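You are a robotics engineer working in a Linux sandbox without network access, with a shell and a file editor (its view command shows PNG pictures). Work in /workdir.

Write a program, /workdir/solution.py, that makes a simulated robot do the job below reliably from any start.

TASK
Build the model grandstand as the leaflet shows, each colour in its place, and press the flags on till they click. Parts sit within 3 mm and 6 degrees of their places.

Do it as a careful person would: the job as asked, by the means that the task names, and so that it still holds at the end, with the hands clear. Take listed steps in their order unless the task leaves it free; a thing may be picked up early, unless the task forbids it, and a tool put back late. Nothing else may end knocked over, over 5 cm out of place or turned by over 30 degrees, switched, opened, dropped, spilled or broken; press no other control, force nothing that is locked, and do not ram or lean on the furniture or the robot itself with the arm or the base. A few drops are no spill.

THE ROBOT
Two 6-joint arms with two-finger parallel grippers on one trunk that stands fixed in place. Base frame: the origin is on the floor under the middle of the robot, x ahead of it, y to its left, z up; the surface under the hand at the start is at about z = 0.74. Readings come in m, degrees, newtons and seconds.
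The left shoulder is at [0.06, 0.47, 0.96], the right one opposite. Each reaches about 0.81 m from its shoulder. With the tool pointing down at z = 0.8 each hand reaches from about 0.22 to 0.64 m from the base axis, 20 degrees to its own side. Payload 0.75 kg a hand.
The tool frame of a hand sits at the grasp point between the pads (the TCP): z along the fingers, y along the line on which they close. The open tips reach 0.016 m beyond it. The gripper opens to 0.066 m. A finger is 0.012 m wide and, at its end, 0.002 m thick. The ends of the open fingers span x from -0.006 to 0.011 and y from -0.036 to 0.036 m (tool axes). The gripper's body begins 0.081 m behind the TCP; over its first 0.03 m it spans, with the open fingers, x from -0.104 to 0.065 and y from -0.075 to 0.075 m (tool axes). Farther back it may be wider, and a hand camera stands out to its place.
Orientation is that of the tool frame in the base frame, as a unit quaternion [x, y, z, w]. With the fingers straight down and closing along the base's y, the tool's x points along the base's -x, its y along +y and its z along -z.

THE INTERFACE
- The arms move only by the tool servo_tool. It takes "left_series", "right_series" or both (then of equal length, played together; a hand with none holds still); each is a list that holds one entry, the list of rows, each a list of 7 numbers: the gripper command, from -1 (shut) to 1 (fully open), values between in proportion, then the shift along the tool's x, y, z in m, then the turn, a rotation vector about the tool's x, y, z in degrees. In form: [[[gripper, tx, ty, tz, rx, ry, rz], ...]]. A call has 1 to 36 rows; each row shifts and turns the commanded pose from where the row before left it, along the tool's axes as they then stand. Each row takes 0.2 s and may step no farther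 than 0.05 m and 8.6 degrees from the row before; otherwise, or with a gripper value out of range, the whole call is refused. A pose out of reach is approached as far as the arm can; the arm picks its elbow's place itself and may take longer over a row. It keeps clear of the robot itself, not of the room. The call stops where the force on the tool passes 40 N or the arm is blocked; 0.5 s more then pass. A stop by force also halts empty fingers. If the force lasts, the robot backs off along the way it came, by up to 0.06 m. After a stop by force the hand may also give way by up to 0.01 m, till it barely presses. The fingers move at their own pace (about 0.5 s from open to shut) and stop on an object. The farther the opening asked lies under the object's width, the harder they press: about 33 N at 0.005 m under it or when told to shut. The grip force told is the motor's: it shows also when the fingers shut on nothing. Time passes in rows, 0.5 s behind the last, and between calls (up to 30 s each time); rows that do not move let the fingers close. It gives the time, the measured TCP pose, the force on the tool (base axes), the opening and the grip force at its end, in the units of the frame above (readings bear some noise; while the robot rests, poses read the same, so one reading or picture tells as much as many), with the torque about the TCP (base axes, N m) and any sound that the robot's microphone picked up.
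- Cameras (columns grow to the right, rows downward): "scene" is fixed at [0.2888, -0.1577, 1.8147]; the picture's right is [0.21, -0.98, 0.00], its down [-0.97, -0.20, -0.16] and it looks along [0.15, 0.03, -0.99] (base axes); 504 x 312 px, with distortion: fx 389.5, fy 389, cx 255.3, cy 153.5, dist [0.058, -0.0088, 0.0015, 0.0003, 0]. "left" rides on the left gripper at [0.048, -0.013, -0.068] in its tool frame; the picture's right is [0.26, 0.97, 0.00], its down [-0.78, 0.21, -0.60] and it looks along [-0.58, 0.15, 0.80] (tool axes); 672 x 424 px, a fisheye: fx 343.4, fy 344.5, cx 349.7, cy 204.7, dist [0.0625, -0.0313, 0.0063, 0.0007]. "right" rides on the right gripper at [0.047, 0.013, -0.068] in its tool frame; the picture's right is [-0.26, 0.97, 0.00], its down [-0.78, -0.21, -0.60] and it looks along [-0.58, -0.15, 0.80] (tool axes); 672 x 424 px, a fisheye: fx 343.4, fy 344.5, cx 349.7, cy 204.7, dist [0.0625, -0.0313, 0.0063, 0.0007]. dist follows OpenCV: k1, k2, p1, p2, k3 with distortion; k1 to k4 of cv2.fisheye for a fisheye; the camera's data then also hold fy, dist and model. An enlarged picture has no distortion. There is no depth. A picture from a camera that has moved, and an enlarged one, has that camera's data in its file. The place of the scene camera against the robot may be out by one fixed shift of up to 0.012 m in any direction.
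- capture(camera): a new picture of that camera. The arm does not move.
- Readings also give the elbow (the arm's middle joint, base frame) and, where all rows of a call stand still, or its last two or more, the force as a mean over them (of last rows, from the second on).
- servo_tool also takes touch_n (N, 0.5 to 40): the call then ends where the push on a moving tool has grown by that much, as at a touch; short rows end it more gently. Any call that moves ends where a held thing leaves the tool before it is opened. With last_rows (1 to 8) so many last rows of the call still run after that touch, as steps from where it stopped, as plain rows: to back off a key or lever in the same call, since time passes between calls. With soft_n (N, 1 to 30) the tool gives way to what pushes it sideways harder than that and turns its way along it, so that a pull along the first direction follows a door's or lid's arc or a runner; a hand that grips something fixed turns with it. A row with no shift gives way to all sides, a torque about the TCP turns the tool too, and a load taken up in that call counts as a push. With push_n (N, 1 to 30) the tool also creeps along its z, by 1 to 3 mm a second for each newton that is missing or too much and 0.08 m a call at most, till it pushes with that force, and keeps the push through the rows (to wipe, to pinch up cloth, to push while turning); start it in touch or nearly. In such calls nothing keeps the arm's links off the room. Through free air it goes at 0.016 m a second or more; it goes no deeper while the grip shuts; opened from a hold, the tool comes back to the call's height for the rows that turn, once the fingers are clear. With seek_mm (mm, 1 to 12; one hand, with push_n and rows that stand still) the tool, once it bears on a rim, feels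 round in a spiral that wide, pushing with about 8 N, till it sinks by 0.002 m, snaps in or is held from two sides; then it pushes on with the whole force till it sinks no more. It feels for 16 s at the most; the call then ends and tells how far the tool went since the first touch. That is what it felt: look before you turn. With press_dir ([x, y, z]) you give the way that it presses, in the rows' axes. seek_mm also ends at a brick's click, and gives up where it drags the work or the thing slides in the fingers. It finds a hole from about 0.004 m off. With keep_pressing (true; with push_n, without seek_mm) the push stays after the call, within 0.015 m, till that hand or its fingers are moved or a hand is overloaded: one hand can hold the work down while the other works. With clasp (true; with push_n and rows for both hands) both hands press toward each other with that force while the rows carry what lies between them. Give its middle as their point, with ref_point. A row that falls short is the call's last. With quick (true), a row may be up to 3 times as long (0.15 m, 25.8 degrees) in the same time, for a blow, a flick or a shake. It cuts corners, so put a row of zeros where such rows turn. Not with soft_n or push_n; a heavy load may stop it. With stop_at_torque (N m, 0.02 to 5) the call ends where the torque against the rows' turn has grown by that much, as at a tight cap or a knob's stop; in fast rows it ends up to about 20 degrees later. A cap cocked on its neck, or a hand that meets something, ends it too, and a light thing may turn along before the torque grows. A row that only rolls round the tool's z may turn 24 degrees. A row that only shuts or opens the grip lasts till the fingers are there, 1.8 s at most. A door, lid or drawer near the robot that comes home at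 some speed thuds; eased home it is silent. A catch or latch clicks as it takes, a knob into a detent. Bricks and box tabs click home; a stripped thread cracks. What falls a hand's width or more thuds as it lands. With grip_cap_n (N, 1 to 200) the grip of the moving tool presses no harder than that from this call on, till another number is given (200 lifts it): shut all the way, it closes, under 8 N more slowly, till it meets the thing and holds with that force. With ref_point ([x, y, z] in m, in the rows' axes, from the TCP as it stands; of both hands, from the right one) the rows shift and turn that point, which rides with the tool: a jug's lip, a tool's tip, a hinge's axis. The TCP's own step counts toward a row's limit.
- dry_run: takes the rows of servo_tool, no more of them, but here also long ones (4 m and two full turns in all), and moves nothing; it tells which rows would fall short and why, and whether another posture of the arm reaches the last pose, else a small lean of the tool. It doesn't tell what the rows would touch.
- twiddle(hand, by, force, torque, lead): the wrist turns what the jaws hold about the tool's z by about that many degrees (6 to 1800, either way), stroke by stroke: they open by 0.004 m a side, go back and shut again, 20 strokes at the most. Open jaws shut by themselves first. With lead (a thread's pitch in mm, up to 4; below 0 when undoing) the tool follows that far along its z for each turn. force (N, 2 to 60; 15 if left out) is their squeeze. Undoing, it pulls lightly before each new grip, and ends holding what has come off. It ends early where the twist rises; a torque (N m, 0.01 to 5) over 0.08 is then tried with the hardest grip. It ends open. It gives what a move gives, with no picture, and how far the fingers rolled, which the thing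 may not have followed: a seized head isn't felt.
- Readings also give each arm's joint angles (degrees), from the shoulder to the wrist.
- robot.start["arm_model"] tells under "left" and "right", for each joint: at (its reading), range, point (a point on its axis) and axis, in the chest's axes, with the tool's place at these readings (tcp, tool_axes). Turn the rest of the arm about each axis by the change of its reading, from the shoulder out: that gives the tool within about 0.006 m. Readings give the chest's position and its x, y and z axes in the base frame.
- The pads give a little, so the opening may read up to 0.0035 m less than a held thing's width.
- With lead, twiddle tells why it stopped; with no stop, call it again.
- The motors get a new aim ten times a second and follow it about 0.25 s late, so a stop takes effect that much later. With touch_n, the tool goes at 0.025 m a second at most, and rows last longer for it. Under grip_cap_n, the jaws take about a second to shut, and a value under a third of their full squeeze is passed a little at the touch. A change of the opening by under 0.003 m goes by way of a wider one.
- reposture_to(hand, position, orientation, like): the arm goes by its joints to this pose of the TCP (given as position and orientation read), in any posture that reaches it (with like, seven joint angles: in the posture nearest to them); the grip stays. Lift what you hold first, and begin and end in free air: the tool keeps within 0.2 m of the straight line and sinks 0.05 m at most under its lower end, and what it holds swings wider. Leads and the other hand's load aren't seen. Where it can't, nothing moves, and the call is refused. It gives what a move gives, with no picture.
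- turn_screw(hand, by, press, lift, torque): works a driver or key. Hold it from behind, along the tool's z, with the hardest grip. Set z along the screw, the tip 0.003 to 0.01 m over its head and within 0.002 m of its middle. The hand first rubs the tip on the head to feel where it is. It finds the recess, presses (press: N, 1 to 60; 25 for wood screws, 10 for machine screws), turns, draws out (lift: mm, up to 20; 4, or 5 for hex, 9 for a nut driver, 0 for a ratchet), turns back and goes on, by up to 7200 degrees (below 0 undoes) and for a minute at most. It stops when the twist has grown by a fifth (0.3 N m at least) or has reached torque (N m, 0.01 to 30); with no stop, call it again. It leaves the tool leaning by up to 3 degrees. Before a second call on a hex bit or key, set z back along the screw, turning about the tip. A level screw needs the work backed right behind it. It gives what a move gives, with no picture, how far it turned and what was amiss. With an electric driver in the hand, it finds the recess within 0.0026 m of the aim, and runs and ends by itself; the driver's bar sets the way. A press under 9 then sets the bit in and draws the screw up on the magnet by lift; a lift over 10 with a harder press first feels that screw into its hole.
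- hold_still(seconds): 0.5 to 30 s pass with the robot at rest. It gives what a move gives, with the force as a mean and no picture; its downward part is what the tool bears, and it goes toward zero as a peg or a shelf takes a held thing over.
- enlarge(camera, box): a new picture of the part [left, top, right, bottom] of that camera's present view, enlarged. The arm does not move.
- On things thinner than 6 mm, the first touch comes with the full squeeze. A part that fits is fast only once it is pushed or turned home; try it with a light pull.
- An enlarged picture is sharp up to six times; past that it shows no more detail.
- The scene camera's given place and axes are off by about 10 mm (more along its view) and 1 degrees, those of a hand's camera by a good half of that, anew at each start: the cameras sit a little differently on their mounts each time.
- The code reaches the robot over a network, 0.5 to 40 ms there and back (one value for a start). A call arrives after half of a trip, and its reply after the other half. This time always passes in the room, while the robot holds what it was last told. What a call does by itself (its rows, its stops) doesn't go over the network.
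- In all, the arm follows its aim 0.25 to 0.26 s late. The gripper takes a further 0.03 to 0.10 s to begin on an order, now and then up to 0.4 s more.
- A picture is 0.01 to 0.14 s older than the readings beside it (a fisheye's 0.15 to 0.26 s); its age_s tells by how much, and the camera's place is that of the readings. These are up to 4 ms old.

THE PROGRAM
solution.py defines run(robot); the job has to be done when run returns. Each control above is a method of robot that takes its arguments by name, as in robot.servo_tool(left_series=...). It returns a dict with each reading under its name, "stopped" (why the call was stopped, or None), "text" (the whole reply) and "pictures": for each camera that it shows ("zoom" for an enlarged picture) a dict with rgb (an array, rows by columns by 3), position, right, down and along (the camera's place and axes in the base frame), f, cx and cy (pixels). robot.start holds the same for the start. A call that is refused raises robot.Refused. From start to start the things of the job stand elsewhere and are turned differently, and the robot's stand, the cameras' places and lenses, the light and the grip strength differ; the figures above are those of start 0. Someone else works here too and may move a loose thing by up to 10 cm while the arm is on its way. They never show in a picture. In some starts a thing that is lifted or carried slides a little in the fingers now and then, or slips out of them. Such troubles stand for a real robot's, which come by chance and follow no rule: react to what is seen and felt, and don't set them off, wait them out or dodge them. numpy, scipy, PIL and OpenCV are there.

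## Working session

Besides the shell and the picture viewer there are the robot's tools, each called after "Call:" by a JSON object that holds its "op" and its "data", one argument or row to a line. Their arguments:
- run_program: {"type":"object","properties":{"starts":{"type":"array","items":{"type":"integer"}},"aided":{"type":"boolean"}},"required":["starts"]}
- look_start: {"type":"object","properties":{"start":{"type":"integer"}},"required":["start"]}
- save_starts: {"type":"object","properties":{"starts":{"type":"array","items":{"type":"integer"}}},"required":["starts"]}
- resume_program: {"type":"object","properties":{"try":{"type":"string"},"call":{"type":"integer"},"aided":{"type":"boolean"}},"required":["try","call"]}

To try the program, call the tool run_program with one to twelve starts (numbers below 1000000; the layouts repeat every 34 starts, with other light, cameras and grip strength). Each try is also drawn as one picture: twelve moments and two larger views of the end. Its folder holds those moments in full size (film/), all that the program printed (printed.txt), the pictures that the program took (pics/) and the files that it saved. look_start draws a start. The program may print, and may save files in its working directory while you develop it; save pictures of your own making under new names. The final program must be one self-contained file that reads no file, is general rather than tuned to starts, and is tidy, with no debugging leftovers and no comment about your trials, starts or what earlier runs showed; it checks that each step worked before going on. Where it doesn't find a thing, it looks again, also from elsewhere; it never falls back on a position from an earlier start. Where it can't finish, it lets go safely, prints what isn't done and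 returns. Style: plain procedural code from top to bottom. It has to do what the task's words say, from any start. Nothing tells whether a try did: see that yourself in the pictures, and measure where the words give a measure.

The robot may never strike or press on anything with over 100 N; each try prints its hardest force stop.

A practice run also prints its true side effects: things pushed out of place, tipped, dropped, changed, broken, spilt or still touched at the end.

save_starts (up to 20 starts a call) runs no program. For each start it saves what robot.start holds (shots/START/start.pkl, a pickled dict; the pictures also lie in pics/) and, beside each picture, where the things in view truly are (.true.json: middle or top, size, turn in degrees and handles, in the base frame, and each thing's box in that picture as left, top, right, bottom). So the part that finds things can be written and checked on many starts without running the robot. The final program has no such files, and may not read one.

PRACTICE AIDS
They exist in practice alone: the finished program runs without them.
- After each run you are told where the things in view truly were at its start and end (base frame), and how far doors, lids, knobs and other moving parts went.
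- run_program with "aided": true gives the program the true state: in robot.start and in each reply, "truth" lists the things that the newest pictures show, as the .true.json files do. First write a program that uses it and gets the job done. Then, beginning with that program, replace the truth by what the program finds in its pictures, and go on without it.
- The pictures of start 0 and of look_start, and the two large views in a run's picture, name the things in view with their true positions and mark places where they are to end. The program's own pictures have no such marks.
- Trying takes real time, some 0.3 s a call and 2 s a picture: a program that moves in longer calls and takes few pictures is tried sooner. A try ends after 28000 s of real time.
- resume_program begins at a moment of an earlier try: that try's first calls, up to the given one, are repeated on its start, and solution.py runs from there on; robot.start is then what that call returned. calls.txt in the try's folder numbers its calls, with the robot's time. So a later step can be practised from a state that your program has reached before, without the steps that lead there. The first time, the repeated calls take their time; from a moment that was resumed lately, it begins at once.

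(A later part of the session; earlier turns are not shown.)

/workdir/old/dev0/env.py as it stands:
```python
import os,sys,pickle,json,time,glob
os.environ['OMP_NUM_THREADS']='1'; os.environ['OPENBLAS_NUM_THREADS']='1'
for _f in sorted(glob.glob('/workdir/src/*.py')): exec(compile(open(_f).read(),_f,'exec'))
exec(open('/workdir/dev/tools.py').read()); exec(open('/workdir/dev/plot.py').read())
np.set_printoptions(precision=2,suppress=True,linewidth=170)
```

```bash
cd /workdir && cat src/d_parts.py src/i_plan.py
```

```text
# ---------------------------------------------------------------- the gripper (mm, tool axes)

PAD = np.array([3.2, 0, 12]) * MM
GAP = 4 * MM
OPEN = 66 * MM


@functools.cache
def gripper():
    """The shut gripper in pieces: each with its solid, the side to which it opens and the step of its skin."""
    pieces = []
    for side in (-1, 1):
        sections = [(z, xs, side * np.array(ys)) for z, xs, ys in (
            (16, (-1.7, 8.2), (0, 1.8)), (-2, (-8.2, 11.9), (1.7, 9.7)),
            (-38, (-21, 19), (5.2, 25.5)), (-75, (-27, 19.5), (8, 28.5)))]
        pieces += [(loft(*sections[k:k + 2]), side, step) for k, step in enumerate((4, 9, 14))]
        pieces.append((solid([(20 + 8.8 * np.cos(a), side * y, -50 + 8.8 * np.sin(a))
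                              for a in np.arange(6) * np.pi / 3 for y in (6, 26)]), side, 14))
    body = (box((-34, 27), (-77, 77), (-100, -73)), box((27, 62), (-28, 28), (-115, -70)),
            box((-105, -34), (-30, 30), (-145, -81)), box((-38, 38), (-42, 42), (-240, -100)))
    return pieces + [(piece, 0, step) for piece, step in zip(body, (22, 22, 24, 34))]


@functools.cache
def gripper_skin():
    """For each piece of the shut gripper: points on it, the side to which it opens and the room that it needs."""
    return [(skin_of(piece, step * MM), side, (0.4 * step - 1.2) * MM) for piece, side, step in gripper()]


def finger_tips(width):
    """The outline of the finger tips, by which a camera finds its place on the hand."""
    half = width / 2 / MM
    model = make_model([loft((16, (-1.7, 8.2), side * (half + np.array([0, 1.8]))),
                             (-20, (-14.5, 15.4), side * (half + np.array([3.5, 17.6])))) for side in (-1, 1)])
    keep = model["at"][:, 2] > -16 * MM
    model = {key: value if key == "solids" else value[keep] for key, value in model.items()}
    return dict(model, crease=np.zeros(keep.sum(), bool), black=True)


# ---------------------------------------------------------------- the kit (mm; x to the back, y to the left)

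TABLE_TOP = 0.74
MAT, TABLE = -17.7, -23.7
SLOTS = (-80, 0, 80)
CORNERS = ((53, 113), (-53, 113), (53, -113), (-53, -113))
FRAME_STANDS = ((75, -180), (75, -232), (75, -284))
POST_STANDS = ((45, -345), (100, -345), (45, -397), (100, -397))
WALL_STAND = (-20, -290)
BOARD_STANDS = ((-82, -355), (-82, -220))
SINK = 12


def kit_shape():
    """The mat with the stands of the parts; the origin is where the middle of the base plate's top is at first."""
    stands = [(at, 45.3, 9.4, 7.4) for at in FRAME_STANDS] + [(at, 11.3, 11.3, 13.5) for at in POST_STANDS]
    stands += [(WALL_STAND, 8.3, 103.5, 19.5)] + [(at, 8.4, 52.4, 7.4) for at in BOARD_STANDS]
    solids = [box((-193, 133), (-428, 428), (TABLE, MAT - 0.15))]
    solids += [column(*at, [(z, half_x, half_y) for z in (MAT, MAT + height)]) for at, half_x, half_y, height in stands]
    pegs = [column(-145, y, [(MAT, 4, 4), (MAT + 9, 4, 4)]) for y in (-324, -384)]
    return dict(make_model(solids), bulk=solids + pegs, paints=["mat"] + ["wood"] * len(solids[1:] + pegs))


def plate_shape():
    solids = [box((-66, 66), (-126, 126), (MAT, 0))]
    marks = [edge for y in SLOTS for edge in rim(0, y, 0, 39.2, 3.2)] + rim(53, 0, 0, 2.2, 97.2)
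    marks += [edge for y in (-51, 51) for edge in rim(-53, y, 0, 2.2, 46.2)]
    marks += [edge for x, y in CORNERS for edge in rim(x, y, 0, 5.2, 5.2)]
    return dict(make_model(solids, marks), bulk=solids, paints=["white"])


def room_solids():
    """The table and the wall at its right end, around the kit's origin."""
    return [box((-225, 480), (-600, 600), (TABLE - 40, TABLE)), box((-900, 900), (-800, -603), (-100, 900))]


def leaflet_shape():
    """The sheet, with x up its face, and the dark picture in its corner; its bulk takes in its stand."""
    return dict(make_model([box((0, 297), (-210, 210), (-3, 0))], 3 * rim(45, -125.5, 0, 34, 66.5)),
                bulk=[box((-10, 305), (-218, 218), (-130, 8))], paints=["any"])


def rests_of(solids, middle):
    """The poses in which a body can lie on the plane z = 0, with its middle over the origin."""
    weight = np.average([s["middle"] for s in solids], 0, [ConvexHull(s["corners"]).volume for s in solids])
    hull, rests = ConvexHull(np.concatenate([s["corners"] for s in solids])), []
    heights = -hull.equations @ np.r_[weight, 1]
    for k in np.argsort(heights):
        down = hull.equations[k, :3]
        stable = (hull.equations @ np.r_[weight + heights[k] * down, 1]).max() < 0.02 * MM
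        if stable and heights[k] < 3 * heights.min() + 3 * MM and all(down @ T[2, :3] > -0.9 for T in rests):
            R = Rotation.align_vectors([-UP], [down])[0].as_matrix()
            rests.append(poses(R, np.r_[-(R @ middle)[:2], -hull.equations[k, 3]]))
    return rests


def part_shape(solids, marks, bulk, pinches, hold, sink, turns=(0,), stands=False):
    """A part: its edges; its bulk, as solids with their paints; its pinches, as (xs, ys, zs, axis that the
    fingers close along, turn about z, cost); the best place to hold it with the distances that matter; how deep
    it sinks into its place; the turns about z that leave it the same; and whether it stands by itself."""
    shape = dict(make_model(solids, marks), bulk=[s for s, _ in bulk], paints=[paint for _, paint in bulk],
                 pinches=pinches, hold=np.array(hold) * MM, sink=sink * MM, turns=turns, stands=stands)
    corners = np.concatenate([s["corners"] for s in shape["bulk"]])
    middle = (corners.min(0) + corners.max(0)) / 2
    radius = np.linalg.norm(corners - middle, axis=1).max()
    skin = np.concatenate([skin_of(s, 3 * MM + radius / 12) for s in shape["bulk"]])
    return dict(shape, corners=corners, middle=middle, radius=radius, frail=radius < 0.04, panel=len(solids) == 1, skin=skin,
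                rests=rests_of(shape["bulk"], middle), feet=corners[corners[:, 2] < 0.1 * MM], scatter=scattered(shape["bulk"], 160),
                levers=np.linalg.norm(np.cross((corners - middle)[:, None], np.eye(3)), axis=-1).max(0))


def panel_shape(half_length, height):
    faces = (-2, 2), (-half_length, half_length)
    panel = column(0, 0, [(0, 1, half_length - 1), (1.7, 2, half_length), (height, 2, half_length)])
    pinches = [(*faces, (SINK + 2, height), 0, 0, 0)] + [((-6, 6), faces[1], (0, height), 2, 0, 3)] * (height < 55)
    return part_shape([panel], [], [(box(*faces, (0, height)), "own")], pinches, ((0, 0, height - 12), (50, 40, 25)), SINK)


def frame_shape():
    steps = ((-39, 28), (-13, 45), (13, 62))
    solids = [column(0, 0, [(0, 37.8, 1.8), (1.7, 39, 3), (28, 39, 3)]),
              box((-13, 39), (-3, 3), (28, 45)), box((13, 39), (-3, 3), (45, 62))]
    solids += [column(x + 13, 0, [(z, 4, 3), (z + 4.6, 4, 3), (z + 7, 2.4, 1.4)]) for x, z in steps]
    bulk = [(box((x, x + 26), (-3, 3), (0, z)), "own") for x, z in steps]
    bulk += [(box((x + 9, x + 17), (-3, 3), (z, z + 7)), "own") for x, z in steps]
    pinches = [((x, 39), (-3, 3), (SINK + 2, z), 1, 0, 0) for x, z in steps]
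    pinches += [((x + 7, x + 19), (-6.5, 6.5), (0, z + 7), 2, 0, 4) for x, z in steps[:2]]
    pinches += [((-13, 39), (-6.5, 6.5), (28, 45), 0, 0, 4), ((13, 39), (-6.5, 6.5), (45, 62), 0, 0, 4)]
    return part_shape(solids, [], bulk, pinches, ((0, 0, 28), (25, 25, 25)), SINK)


def row_shape(peg):
    plank = (-12, 12), (-100, 100), (0, 9)
    solids = [box(*plank), column(0, peg, [(9, 2.5, 2.5), (14.2, 2.5, 2.5), (16, 1.3, 1.3)])]
    solids += [pebble((8.9, 11.9), (y - 9, y + 9), (7.7, 19), 1) for y in range(-90, 100, 20)]
    marks = [edge for y in SLOTS for edge in rim(0, y, 9, 4.45, 3.45) + rim(0, y, 0, 4.45, 3.45, -UP)]
    bulk = [(box(*plank), "own"), (box((9, 12), (-99, 99), (9, 19)), "own"),
            (box((-2.5, 2.5), (peg - 2.5, peg + 2.5), (9, 16)), "own")]
    return part_shape(solids, marks, bulk, [((-12, 12), (-72, 72), (2.5, 13), 0, 0, 0)], ((0, 0, 6.5), (50, 35, 3)), 7, stands=True)


def figure_shape():
    hips, torso = ((-6, 6), (-6.9, 6.9), (0, 8.3)), ((-4.5, 5.5), (-7.5, 7.5), (7.6, 21.1))
    head = [(24.5 + 4.2 * np.sin(a), 4.2 * np.cos(a)) for a in np.radians((-60, -20, 15, 50, 80))]
    solids = [pebble(*hips, 1.3), pebble(*torso, 2.4), lathe(0, 0, head, 12), box((-6.4, -2), (-2.9, 2.9), (25.4, 26.1))]
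    for side in (-1, 1):
        solids.append(pebble((-12, -4), (0.6 * side, 6.5 * side), (0.2, 5.6), 1.8))
        solids.append(rounded([(0, 6.4 * side, 18), (-7, 5 * side, 7.6)], 1.9))
    bulk = [(box(*hips), "navy"), (box((-12, -6), (-6.5, 6.5), (0, 5.6)), "navy"), (box(*torso), "own"),
            (lathe(0, 0, [(21.1, 3), (24.3, 4), (27.8, 2.5)], 6), "own")]
    pinches = [(*torso, 1, 0, 0), (*torso, 0, 0, 0.5), (*hips, 1, 0, 0.5)]
    pinches += [((-4, 4), (-8.2, 8.2), torso[2], 1, turn, 3 + abs(turn) / 20) for turn in (-45, -30, -15, 15, 30, 45)]
    return part_shape(solids, [], bulk, pinches, ((0.5, 0, 13.5), (8, 8, 8)), 7, stands=True)


def post_shape():
    solids = [column(0, 0, [(0, 3.8, 3.8), (1.8, 5, 5), (112, 5, 5)]),
              column(0, 0, [(112, 3, 3), (116.5, 3, 3), (121, 1.15, 1.15)])]
    shaft = (-5, 5), (-5, 5), (30, 112)
    bulk = [(box((-5, 5), (-5, 5), (0, 112)), "own"), (box((-3, 3), (-3, 3), (112, 121)), "own")]
    pinches = [(*shaft, 0, 0, 0), (*shaft, 1, 0, 0)]
    return part_shape(solids, [], bulk, pinches, ((0, 0, 85), (5, 5, 60)), SINK, (0, 90, 180, 270))


def roof_shape():
    plate, sign = box((-63, 63), (-124, 124), (0, 4)), ((-8, 8), (-48, 48), (4, 26))
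    pins = [lathe(0, y, [(4, 2.5), (11.3, 2.5), (13.1, 1.3)], 12) for y in (-81, 81)]
    marks = [edge for x, y in CORNERS for edge in rim(x, y, 4, 3.5, 3.5) + rim(x, y, 0, 3.5, 3.5, -UP)]
    bulk = [(plate, "own"), (box(*sign), "white")] + [(column(0, y, [(4, 2.5, 2.5), (13, 2.5, 2.5)]), "own") for y in (-81, 81)]
    return part_shape([plate, box(*sign)] + pins, marks, bulk, [(*sign, 0, 0, 0)], ((0, 0, 12), (20, 20, 15)), 9, (0, 180), True)


def flag_shape():
    cloth = box((-0.6, 0.6), (-25.6, -1.6), (37, 53))
    solids = [lathe(0, 0, [(0, 6.5), (12.9, 6.5)], 16), lathe(0, 0, [(12.9, 1.65), (54, 1.65)], 8), cloth]
    bulk = [(column(0, 0, [(0, 6.4, 6.4), (13, 6.4, 6.4)]), "own"), (box((-1.5, 1.5), (-1.5, 1.5), (13, 54)), "own"), (cloth, "own")]
    pinches = [((-6.5, 6.5), (-6.5, 6.5), (0, 13), 0, turn, 0) for turn in (0, 90)]
    return part_shape(solids, [], bulk, pinches, ((0, 0, 7), (4, 4, 6)), 9, stands=True)


# ---------------------------------------------------------------- choosing grasps

KINDS = ("build", "rest", "park", "hand")
MAT_SPOTS = np.array([(x, y, MAT) for x in (-160, -120, -30, 60) for y in range(-380, 400, 54)]) * MM
ROOF_SPOTS = np.array([(-42, y, 4) for y in (-80, -25, 25, 80)]) * MM


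def places_along(a, b):
    """Places for a finger's pad between two edges."""
    insets = np.array([3, 4.5] if b - a < 0.02 else [4.5, 8]) * MM
    insets = insets[insets < (b - a) / 2 - 0.7 * MM]
    return np.r_[a + insets, b - insets, np.linspace(a, b, 2 * int((b - a) / 0.035) + 3)[1:-1]]


def with_room(shape, grasps):
    """Those grasps in which the open hand keeps off the part, each with how far it backs off to be clear of it."""
    for back in (0, 0.012, 0.03):
        clouds = hand_clouds(grasps["G"] @ pose((0, 0, -back)), grasps["width"] + 2 * GAP)
        grasps = some(grasps, clearance(clouds, shape["bulk"]) > 2.2 * MM)
    skin = swept(inv(grasps["G"]), shape["skin"])
    between = np.where(np.abs(skin[..., 0] - PAD[0]) < 0.02, 0.016 - skin[..., 2], 0).max(1)
    return dict(grasps, back=np.maximum(between + 0.012, 0.03))


def grasps_of(shape):
    """All useful ways to pinch a part squarely: the tool's pose in the part's frame, the width between the fingers
    and a cost. A pinch across the corners has to reach well round the part, or it squeezes the part out."""
    if "grasps" in shape:
        return shape["grasps"]
    pad = np.array([(-4.7, 0, 3.3), (4.7, 0, 3.3), (-3, 0, -2), (3, 0, -2), (0, 0, 1)]) * MM
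    found = []
    for *spans, axis, turn, penalty in shape["pinches"]:
        low, high = np.array(spans).T * MM
        lines = [places_along(a, b) for a, b in zip(low, high)]
        lines[axis] = [(low[axis] + high[axis]) / 2]
        facing = np.roll(np.eye(3), axis - 1, axis=0)
        R = np.concatenate([facing @ about(1, np.arange(0, 360, 15.0)) @ about(2, flip) for flip in (0.0, 180.0)])
        Gs = poses(R, np.array(list(itertools.product(*lines)))[:, None]).reshape(-1, 4, 4)
        inside = np.delete(np.minimum(swept(Gs, pad) - low, high - swept(Gs, pad)), axis, -1).min(-1)
        Gs = pose(turn=(0, 0, turn)) @ Gs
        cost = penalty + np.mean(np.clip(1 - inside / (2 * MM), 0, 2.5) ** 2, 1)
        cost += np.sum(((Gs[:, :3, 3] - shape["hold"][0]) / shape["hold"][1]) ** 2, 1)
        short = np.sum((shape["hold"][0] - Gs[:, :3, 3]) * Gs[:, :3, 2], 1).clip(0) / MM
        cost += (turn % 90 != 0) * short * np.linalg.norm(Gs[:, :2, 2], axis=1)
        keep = cost < cost.min() + 3.5
        found.append((Gs[keep] @ pose(-PAD), np.full(keep.sum(), high[axis] - low[axis]), cost[keep]))
    Gs, width, cost = map(np.concatenate, zip(*found))
    shape["grasps"] = with_room(shape, dict(G=Gs, width=width, cost=cost, square=Gs, narrow=width))
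    return shape["grasps"]


def slanted_grasps(shape):
    """Pinches that meet the part's faces at a slant. Each keeps the square one, and its width, that it may end as."""
    square, found = grasps_of(shape), []
    square = some(square, square["cost"] < square["cost"].min() + 1.5)
    for slant, axis, back in itertools.product((-24, -12, 12, 24), np.eye(3)[::2], (0, 2.5 * MM)):
        Gs = square["G"] @ pose(PAD, slant * axis) @ pose(-PAD - back * UP)
        x, y, z = np.moveaxis(swept(inv(Gs), shape["skin"]) - PAD, -1, 0)
        touched = (np.abs(x) < 7 * MM) & (np.abs(z + 5 * MM) < 9 * MM)
        low, high = np.where(touched, y, 0).min(1), np.where(touched, y, 0).max(1)
        Gs[:, :3, 3] += Gs[:, :3, 1] * (low + high)[:, None] / 2
        cost = square["cost"] + 2 + abs(slant) / 6 + 0.5 * back / MM
        found.append(some(dict(square, G=Gs, width=np.maximum(high - low, square["width"]), cost=cost), high - low > 0.9 * square["width"]))
    return with_room(shape, {key: np.concatenate([each[key] for each in found]) for key in square})


def pole_grasps(shape):
    """Pinches of a flag's thin pole: they reach farther than those of its foot, but serve only to carry it."""
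    R = about(2, np.arange(0, 360, 15.0))[:, None] @ about(1, np.arange(115, 145, 2.5))
    Gs = (poses(R.reshape(-1, 3, 3), np.array([[26], [48]])[:, None] * MM * UP) @ pose(-PAD)).reshape(-1, 4, 4)
    width = np.full(len(Gs), 3.3 * MM)
    return with_room(shape, dict(G=Gs, width=width, cost=np.full(len(Gs), 5.0), square=Gs, narrow=width))


def wary(part, grasps):
    """The grasps, with more cost for those much like one that has failed on the part."""
    return dict(grasps, cost=grasps["cost"] + 2 * sum(alike(grasps["G"], G, 22) for G in part["failed"]))


def some(grasps, ids):
    return {key: value[ids] for key, value in grasps.items()}


def reach_costs(arm, Ts, back, lift):
    """What it costs the arm to come to each tool pose from behind and to leave it upward; infinite out of reach."""
    body = np.concatenate([piece["corners"] for piece, side, _ in gripper() if not side])
    cost = np.full(Ts.shape[:-2], np.inf)
    above = (Ts[..., 2, :3] @ body.T).min(-1) + Ts[..., 2, 3] > TABLE_TOP + 5 * MM
    Ts, back = Ts[above], np.broadcast_to(back, above.shape)[above]
    q, room = joints_for(arm, Ts)
    room = np.min([room] + [joints_for(arm, T)[1] for T in (Ts @ poses(np.eye(3), -back[:, None] * UP), raised(Ts, lift))], 0)
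    stretch = 2 * np.exp((14 + arm["bend"] - q[:, 2]).clip(None, 0) / 14)
    cost[above] = np.where(room > 0, 1.2 * np.exp(-room.clip(0) / 6) + stretch + 0.6 * (1 + Ts[:, 2, 2]), np.inf)
    return cost


def room_on_way(arm, Ts, grasps, lift, solids):
    """How near the hand comes to the solids on that way."""
    wide = grasps["width"] + 2 * GAP
    room = clearance(arm_clouds(arm, Ts, wide), solids)
    for share, height in ((0.3, 0), (0.6, 0), (1, 0), (0, lift / 2), (0, lift)):
        fits = room > -1 * MM
        if fits.any():
            on_way = raised(Ts @ poses(np.eye(3), -share * grasps["back"][:, None] * UP), height)[fits]
            room[fits] = np.minimum(room[fits], clearance(arm_clouds(arm, on_way, (wide if share else grasps["width"])[fits]), solids) - 2 * MM * share)
    return room


def room_costs(arm, Ts, grasps, lift, solids):
    """What it costs that the hand comes near other things, above all near those that a touch would tip over."""
    room = room_on_way(arm, Ts, grasps, lift, solids)
    cost = np.where(room > -1 * MM, 2.5 * np.exp(-room / (1.5 * MM)) + np.exp(-room / (8 * MM)), np.inf)
    fits, frail = np.isfinite(cost), [s for s in solids if s["frail"]]
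    if frail and fits.any():
        cost[fits] += 10 * np.exp(-room_on_way(arm, Ts[fits], some(grasps, fits), lift, frail) / (4 * MM))
    return cost


def costs_at(arm, T, grasps, lift, solids, most=500):
    """For each grasp, what it costs the arm to take the part from the pose T, or to leave it there."""
    Ts = T @ grasps["G"]
    cost = reach_costs(arm, Ts, grasps["back"], lift)
    order = np.argsort(cost + grasps["cost"])[:np.isfinite(cost).sum()]
    out = np.full(len(Ts), np.inf)
    for first in range(0, len(order), 300):
        if np.isfinite(out).sum() < most:
            ids = order[first:first + 300]
            out[ids] = cost[ids] + room_costs(arm, Ts[ids], some(grasps, ids), lift, solids)
    return out


def alike(Gs, G, turn):
    """Which of the grasps pinch the part near where G does, and are turned less than about so many degrees from it."""
    apart = np.linalg.norm(Gs[:, :3, 3] + Gs[:, :3, :3] @ PAD - moved(G, PAD), axis=1)
    return (np.abs(Gs[:, :3, :3] - G[:3, :3]).max((1, 2)) < np.radians(turn)) & (apart < 0.02)


def varied(grasps, cost, count):
    """The cheapest grasps, passing over those much like a cheaper one."""
    cost, ids = cost.copy(), []
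    while len(ids) < count and np.isfinite(cost).any():
        ids.append(cost.argmin())
        cost[alike(grasps["G"], grasps["G"][ids[-1]], 6)] = np.inf
    return np.array(ids, int)


def seat(part):
    """The pose in which a part is to end, even if its support is yet to be built."""
    support = part["support"]
    return (place(support) if support.get("built", True) else seat(support)) @ part["goal"]


def goals_of(part):
    return [seat(part) @ pose(turn=(0, 0, turn)) for turn in part["shape"]["turns"]]


def to_come(world, part):
    """The parts that are yet to be built before this one, and their solids as they will then stand."""
    parts = [each for each in itertools.takewhile(lambda each: each is not part, world["parts"]) if not each["built"]]
    return parts, [placed(s, pose((-world["pull"], 0, 0)) @ seat(each)) for each in parts for s in each["shape"]["bulk"]]


def lift_of(part):
    return part["shape"]["sink"] + 18 * MM


def free_spots(world, part, solids):
    """Poses in which the part can rest on clear places of the mat, with more room if it has to wait for its turn.
    A flag can also stand on the finished roof, where a hand that lies nearly level has room."""
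    shape, yaws = part["shape"], about(2, np.arange(0, 360, 30.0))
    rests = [rest for rest in shape["rests"] if shape["stands"] or rest[2, 2] < 0.9]
    Ts = place(world["kit"]) @ (poses(yaws, MAT_SPOTS[:, None]).reshape(-1, 1, 4, 4) @ rests).reshape(-1, 4, 4)
    Ts = Ts[clearance([(swept(Ts, shape["skin"]), 0.0)], standing(world, solids)) > (0.035 if to_come(world, part)[0] else 0.018)]
    if part["clicks"] and part["support"]["built"]:
        Ts = np.concatenate([Ts, place(part["support"]) @ poses(yaws, ROOF_SPOTS[:, None]).reshape(-1, 4, 4)])
    return Ts


def vacant_places(world, part):
    """The places in the model that wait for parts of the same shape, unless those click on."""
    others = [each for each in world["parts"] if each["shape"] is part["shape"] and each is not part and not each["clicks"]]
    return np.array([goals_of(each) for each in others if each["support"].get("built", True) and not each["built"]]).reshape(-1, 4, 4)


def air_spots(part):
    """Poses in free air between the two arms."""
    turns = Rotation.create_group("I").as_matrix()
    turns = np.concatenate([about(2, np.arange(0, 360, 30.0)), turns])
    middles = np.array([(x, y, z) for x in (0.32, 0.4) for y in (-0.08, 0.0, 0.08) for z in (0.87, 0.93)])
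    return (poses(turns, middles[:, None]) @ pose(-part["shape"]["middle"])).reshape(-1, 4, 4)


def hands_apart(first, second):
    """The room between two hands on one part, for each pair of their grasps."""
    room = np.zeros((len(first["G"]), len(second["G"])))
    for k, (G, width, back) in enumerate(zip(first["G"], first["width"], first["back"])):
        solids = gripper_solids(G, width + GAP) + gripper_solids(G @ pose((0, 0, -back / 2)), width + 2 * GAP)
        room[k] = np.min([clearance(hand_clouds(second["G"] @ poses(np.eye(3), -share * second["back"][:, None] * UP),
                                                second["width"] + 2 * GAP), solids) for share in (0, 0.5, 1)], 0)
    return room


def best_relay(part, giver, first, taker, second, spots, kind, solids):
    """The cheapest way to pass the part from one of the first grasps to one of the second, at one of the spots.
    A part that can't tip over may be let go a little above the mat."""
    in_air, drop = kind == "hand", 3 * MM * (kind == "rest" and not part["shape"]["frail"])
    first, second = (some(grasps, varied(grasps, grasps["cost"], 60 if in_air else 120)) for grasps in (first, second))
    if not (len(first["G"]) and len(second["G"]) and len(spots)):
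        return dict(kind=kind, cost=np.inf)
    pair = first["cost"][:, None] + second["cost"]
    if in_air:
        room = hands_apart(first, second)
        pair = pair + 1.5 + np.where(room > 2 * MM, 3 * np.exp(-room / (6 * MM)), np.inf)
    lift = 0.0 if in_air else lift_of(part)
    give, take = (reach_costs(arm, spots[:, None] @ grasps["G"], grasps["back"], lift) for arm, grasps in ((giver, first), (taker, second)))
    extra = 1.5 + (1 - spots[:, 2, 2]) * (0.3 if in_air else 1)
    best = dict(cost=np.inf)
    bounds = np.array([(pair + a[:, None] + b).min() for a, b in zip(give, take)]) + extra
    for k in np.argsort(bounds)[:60]:
        if bounds[k] + 0.8 >= best["cost"]:
            break
        if in_air and clearance([(swept(spots[k:k + 1], part["shape"]["skin"]), 0.0)], solids)[0] < 0.025:
            continue
        for arm, grasps, cost, spot in ((giver, first, give[k], raised(spots[k], drop)), (taker, second, take[k], spots[k])):
            ids = np.flatnonzero(np.isfinite(cost))
            cost[ids] += room_costs(arm, spot @ grasps["G"][ids], some(grasps, ids), lift, solids)
        total = pair + give[k][:, None] + take[k] + extra[k]
        i, j = np.unravel_index(total.argmin(), total.shape)
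        if total[i, j] < best["cost"]:
            best = dict(cost=total[i, j], arm=giver, grasp=some(first, i), spot=spots[k], taker=taker, regrasp=some(second, j))
    return dict(best, kind=kind)


def relays(world, part, takes, costs_on, solids):
    """Plans that change the grip: the part is rested, parked in a vacant place or handed over, and then taken
    with a grasp that has the given costs from there on."""
    places = dict(rest=free_spots(world, part, solids), park=vacant_places(world, part), hand=air_spots(part))
    return [best_relay(part, arm, own, taker, dict(grasps_of(part["shape"]), cost=cost), spots, kind, solids)
            for taker, cost in zip(world["arms"], costs_on) for arm, own in takes for kind, spots in places.items()
            if kind != "hand" or arm is not taker]


def ways_to_take(world, part, grasps, solids):
    """For each arm that can take the part, or for the one that holds it, the grasps with their costs."""
    for arm in world["arms"]:
        if arm["held"] is part:
            return [(arm, some(dict(arm["grasp"], G=inv(part["local"]), cost=np.float64(0)), None))]
    costs = [grasps["cost"] + costs_at(arm, place(part), grasps, lift_of(part), solids, 1500) for arm in world["arms"]]
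    return [(arm, some(dict(grasps, cost=cost), np.isfinite(cost))) for arm, cost in zip(world["arms"], costs) if np.isfinite(cost).any()]


def shut_in(world, part):
    """Whether a loose part will be much harder to take once the parts before it are built."""
    parts, solids = to_come(world, part)
    for kind in (grasps_of, slanted_grasps):
        now, later = (min((own["cost"].min() for _, own in ways_to_take(world, part, kind(part["shape"]), around)), default=np.inf)
                      for around in (obstacles(world, part), obstacles(world, part, *parts) + solids))
        if np.isfinite(now):
            break
    return later > now + 4


def plan(world, part, good_enough, kinds=KINDS):
    """How to get a part on toward its place: the arm and the grasp that take it, the spot to bring it to, and the
    cost, which is infinite if there is no way. Unless it can go straight there at a cost that is good enough,
    changes of grip are weighed too, after them slanted grasps, and last any move that leaves it easier to take."""
    def best():
        return min([each for each in plans if each["kind"] in kinds], key=lambda each: each["cost"], default=dict(cost=np.inf))

    grasps, solids, lift = wary(part, grasps_of(part["shape"])), obstacles(world, part), lift_of(part)
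    goals, takes, plans = goals_of(part), ways_to_take(world, part, grasps, solids), []
    for (arm, own), goal in itertools.product(takes, goals):
        cost = own["cost"] + costs_at(arm, goal, own, lift, solids, 200)
        plans.append(dict(cost=cost.min(), arm=arm, grasp=some(own, cost.argmin()), spot=goal, kind="build"))
    socketed = not part["shape"]["stands"] and part["parent"] is world["kit"] and place(part)[2, 2] > 0.9
    later = solids + to_come(world, part)[1]
    if best()["cost"] > good_enough:
        placing = grasps["cost"] + [np.min([costs_at(arm, goal, grasps, lift, later, 400) for goal in goals], 0) for arm in world["arms"]]
        plans += relays(world, part, takes, placing, later)
        if best()["cost"] > 18 and part["parent"] is world["kit"] and not socketed:
            slanted = ways_to_take(world, part, wary(part, slanted_grasps(part["shape"])), solids)
            plans += relays(world, part, slanted, placing, later)
            takes += slanted
    if best()["cost"] > (20 if part["shape"]["stands"] else 30) and not socketed:
        handy = np.where((grasps["G"][:, 2, 2] < -0.6) | (not part["shape"]["stands"]), 12 + grasps["cost"], np.inf)
        plans += relays(world, part, takes, [handy] * 2, later)
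    return best()


def far_plan(world, part):
    """How to fetch a part from the very end of the arms' reach, with any pinch and the joints nearer to their limits."""
    shape, solids, plans = part["shape"], obstacles(world, part), []
    spots = free_spots(world, part, solids)
    for grasps in [grasps_of(shape), slanted_grasps(shape)] + ([pole_grasps(shape)] if part["clicks"] else []):
        for arm in world["arms"]:
            stretched = dict(arm, limits=arm["limits"] + (-2.5, 2.5))
            cost = wary(part, grasps)["cost"] + costs_at(stretched, place(part), grasps, lift_of(part), solids)
            plans.append(best_relay(part, arm, dict(grasps, cost=cost), arm, grasps_of(shape), spots, "rest", solids))
    return min(plans, key=lambda each: each["cost"])
```

View /workdir/runs/038_start161/film.png

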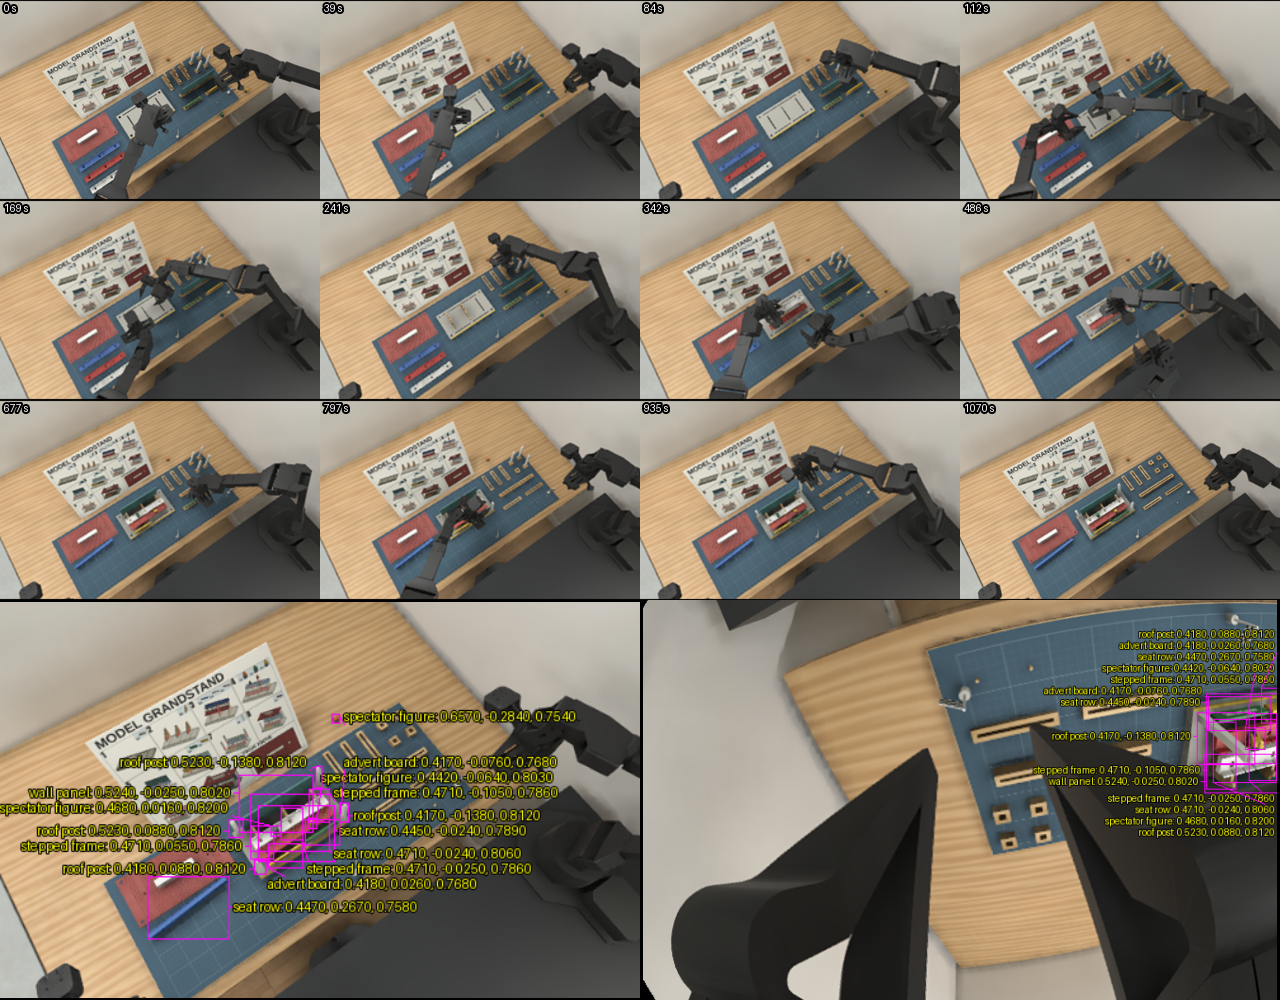

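```bash
cd /workdir && for d in runs/0{2[5-9],3*}_start*; do if grep -q "held thing left" $d/log.txt 2>/dev/null; then echo "== $d"; grep -E "STEP|held thing left|HUNT" $d/log.txt | grep -B1 -A3 "REPLY.*held thing left" | cut -c1-130; fi; done; ls -d runs/0{2[5-9],3*}_start* | wc -l; cat dev/env.py | head -70
```

```text
== runs/026_start12
 206  338.7 STEP white row
 218  366.1 REPLY left stopped in row 8 (left hand): the held thing left the tool; the commanded pose is now the measured one stop
 218  366.1 TROUBLE the left arm was stopped: stopped in row 8 (left hand): the held thing left the tool; the commanded pose is no
 221  370.6 STEP white row
 229  382.9 HUNT white row True [-144.63  279.29   -9.14    2.18 -179.41    0.03]
--
 493  839.0 STEP wall
 509  867.4 REPLY right stopped in row 8 (right hand): the held thing left the tool; the commanded pose is now the measured one st
 509  867.4 TROUBLE the right arm was stopped: stopped in row 8 (right hand): the held thing left the tool; the commanded pose is 
 512  872.0 STEP wall
 526  905.9 HUNT wall False 
== runs/027_start37
 110  170.6 STEP right frame
 121  190.7 REPLY right stopped in row 9 (right hand): the held thing left the tool; the commanded pose is now the measured one st
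 121  190.7 TROUBLE the right arm was stopped: stopped in row 9 (right hand): the held thing left the tool; the commanded pose is 
 124  194.9 STEP right frame
 133  215.0 HUNT right frame True [ 108.01 -206.31   -7.2   -89.97   -0.31   -0.05]
== runs/029_start46
 483  769.9 STEP back left post
 500  819.8 REPLY right stopped in row 13 (right hand): the held thing left the tool; the commanded pose is now the measured one s
 500  819.8 TROUBLE the right arm was stopped: stopped in row 13 (right hand): the held thing left the tool; the commanded pose is
 503  823.9 STEP back left post
 523  881.3 HUNT back left post False 
== runs/030_start72
 142  216.9 STEP red row
 152  242.8 REPLY left stopped in row 7 (left hand): the held thing left the tool; the commanded pose is now the measured one stop
 152  242.8 TROUBLE the left arm was stopped: stopped in row 7 (left hand): the held thing left the tool; the commanded pose is no
 155  246.9 STEP red row
 163  259.1 HUNT red row True [-105.03  339.64  -18.26    0.03   -0.38    7.35]
== runs/030_start74
 175  289.2 STEP red row
 188  315.1 REPLY left stopped in row 12 (left hand): the held thing left the tool; the commanded pose is now the measured one sto
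 188  315.1 TROUBLE the left arm was stopped: stopped in row 12 (left hand): the held thing left the tool; the commanded pose is n
 191  319.6 STEP red row
 199  332.7 HUNT red row True [-104.52  192.22  -18.06    0.24   -1.35   11.88]
== runs/030_start79
 202  335.4 STEP white row
 213  357.3 REPLY left stopped in row 1 (left hand): the held thing left the tool; the commanded pose is now the measured one stop
 213  357.3 TROUBLE the left arm was stopped: stopped in row 1 (left hand): the held thing left the tool; the commanded pose is no
 216  362.8 STEP white row
 224  375.7 HUNT white row True [-158.43  283.62  -17.85    0.09    0.81   -0.25]
== runs/032_start22
 236  364.7 STEP blue row
 245  383.1 REPLY left stopped in row 7 (left hand): the held thing left the tool; the commanded pose is now the measured one stop
 245  383.1 TROUBLE the left arm was stopped: stopped in row 7 (left hand): the held thing left the tool; the commanded pose is no
 248  387.4 STEP blue row
 256  402.1 HUNT blue row True [-55.12 281.69 -18.38  -0.05   1.33   3.52]
== runs/034_start33
 227  381.3 STEP white row
 238  401.2 REPLY left stopped in row 8 (left hand): the held thing left the tool; the commanded pose is now the measured one stop
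 238  401.2 TROUBLE the left arm was stopped: stopped in row 8 (left hand): the held thing left the tool; the commanded pose is no
 241  405.5 STEP white row
 249  417.2 HUNT white row True [-171.99  120.83  -18.05   -0.34   -0.05 -162.3 ]
== runs/034_start65
 319  513.1 STEP blue row
 328  541.8 REPLY left stopped in row 7 (left hand): the held thing left the tool; the commanded pose is now the measured one stop
 328  541.8 TROUBLE the left arm was stopped: stopped in row 7 (left hand): the held thing left the tool; the commanded pose is no
 331  546.4 STEP blue row
 339  560.3 HUNT blue row True [ -43.15  365.6   -19.34    2.89   -0.22 -176.48]
--
 476  790.7 STEP wall
 487  814.6 REPLY right stopped in row 8 (right hand): the held thing left the tool; the commanded pose is now the measured one st
 487  814.6 TROUBLE the right arm was stopped: stopped in row 8 (right hand): the held thing left the tool; the commanded pose is 
 490  819.1 STEP wall
 498  834.5 HUNT wall True [ -19.65 -289.75  -18.14    0.25    0.08 -179.96]
== runs/038_start161
 237  358.6 STEP blue row
 247  377.9 REPLY left stopped in row 9 (left hand): the held thing left the tool; the commanded pose is now the measured one stop
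 247  377.9 TROUBLE the left arm was stopped: stopped in row 9 (left hand): the held thing left the tool; the commanded pose is no
 250  382.2 STEP blue row
 264  414.0 HUNT blue row True [-32.9  291.27  -6.11  -3.71  90.43   3.71]
97
import os,sys,pickle,json,time,glob,types
os.environ['OMP_NUM_THREADS']='1'; os.environ['OPENBLAS_NUM_THREADS']='1'
for _f in sorted(glob.glob('/workdir/src/*.py')): exec(compile(open(_f).read(),_f,'exec'))
exec(open('/workdir/dev/tools.py').read())
np.set_printoptions(precision=2,suppress=True,linewidth=170)
```

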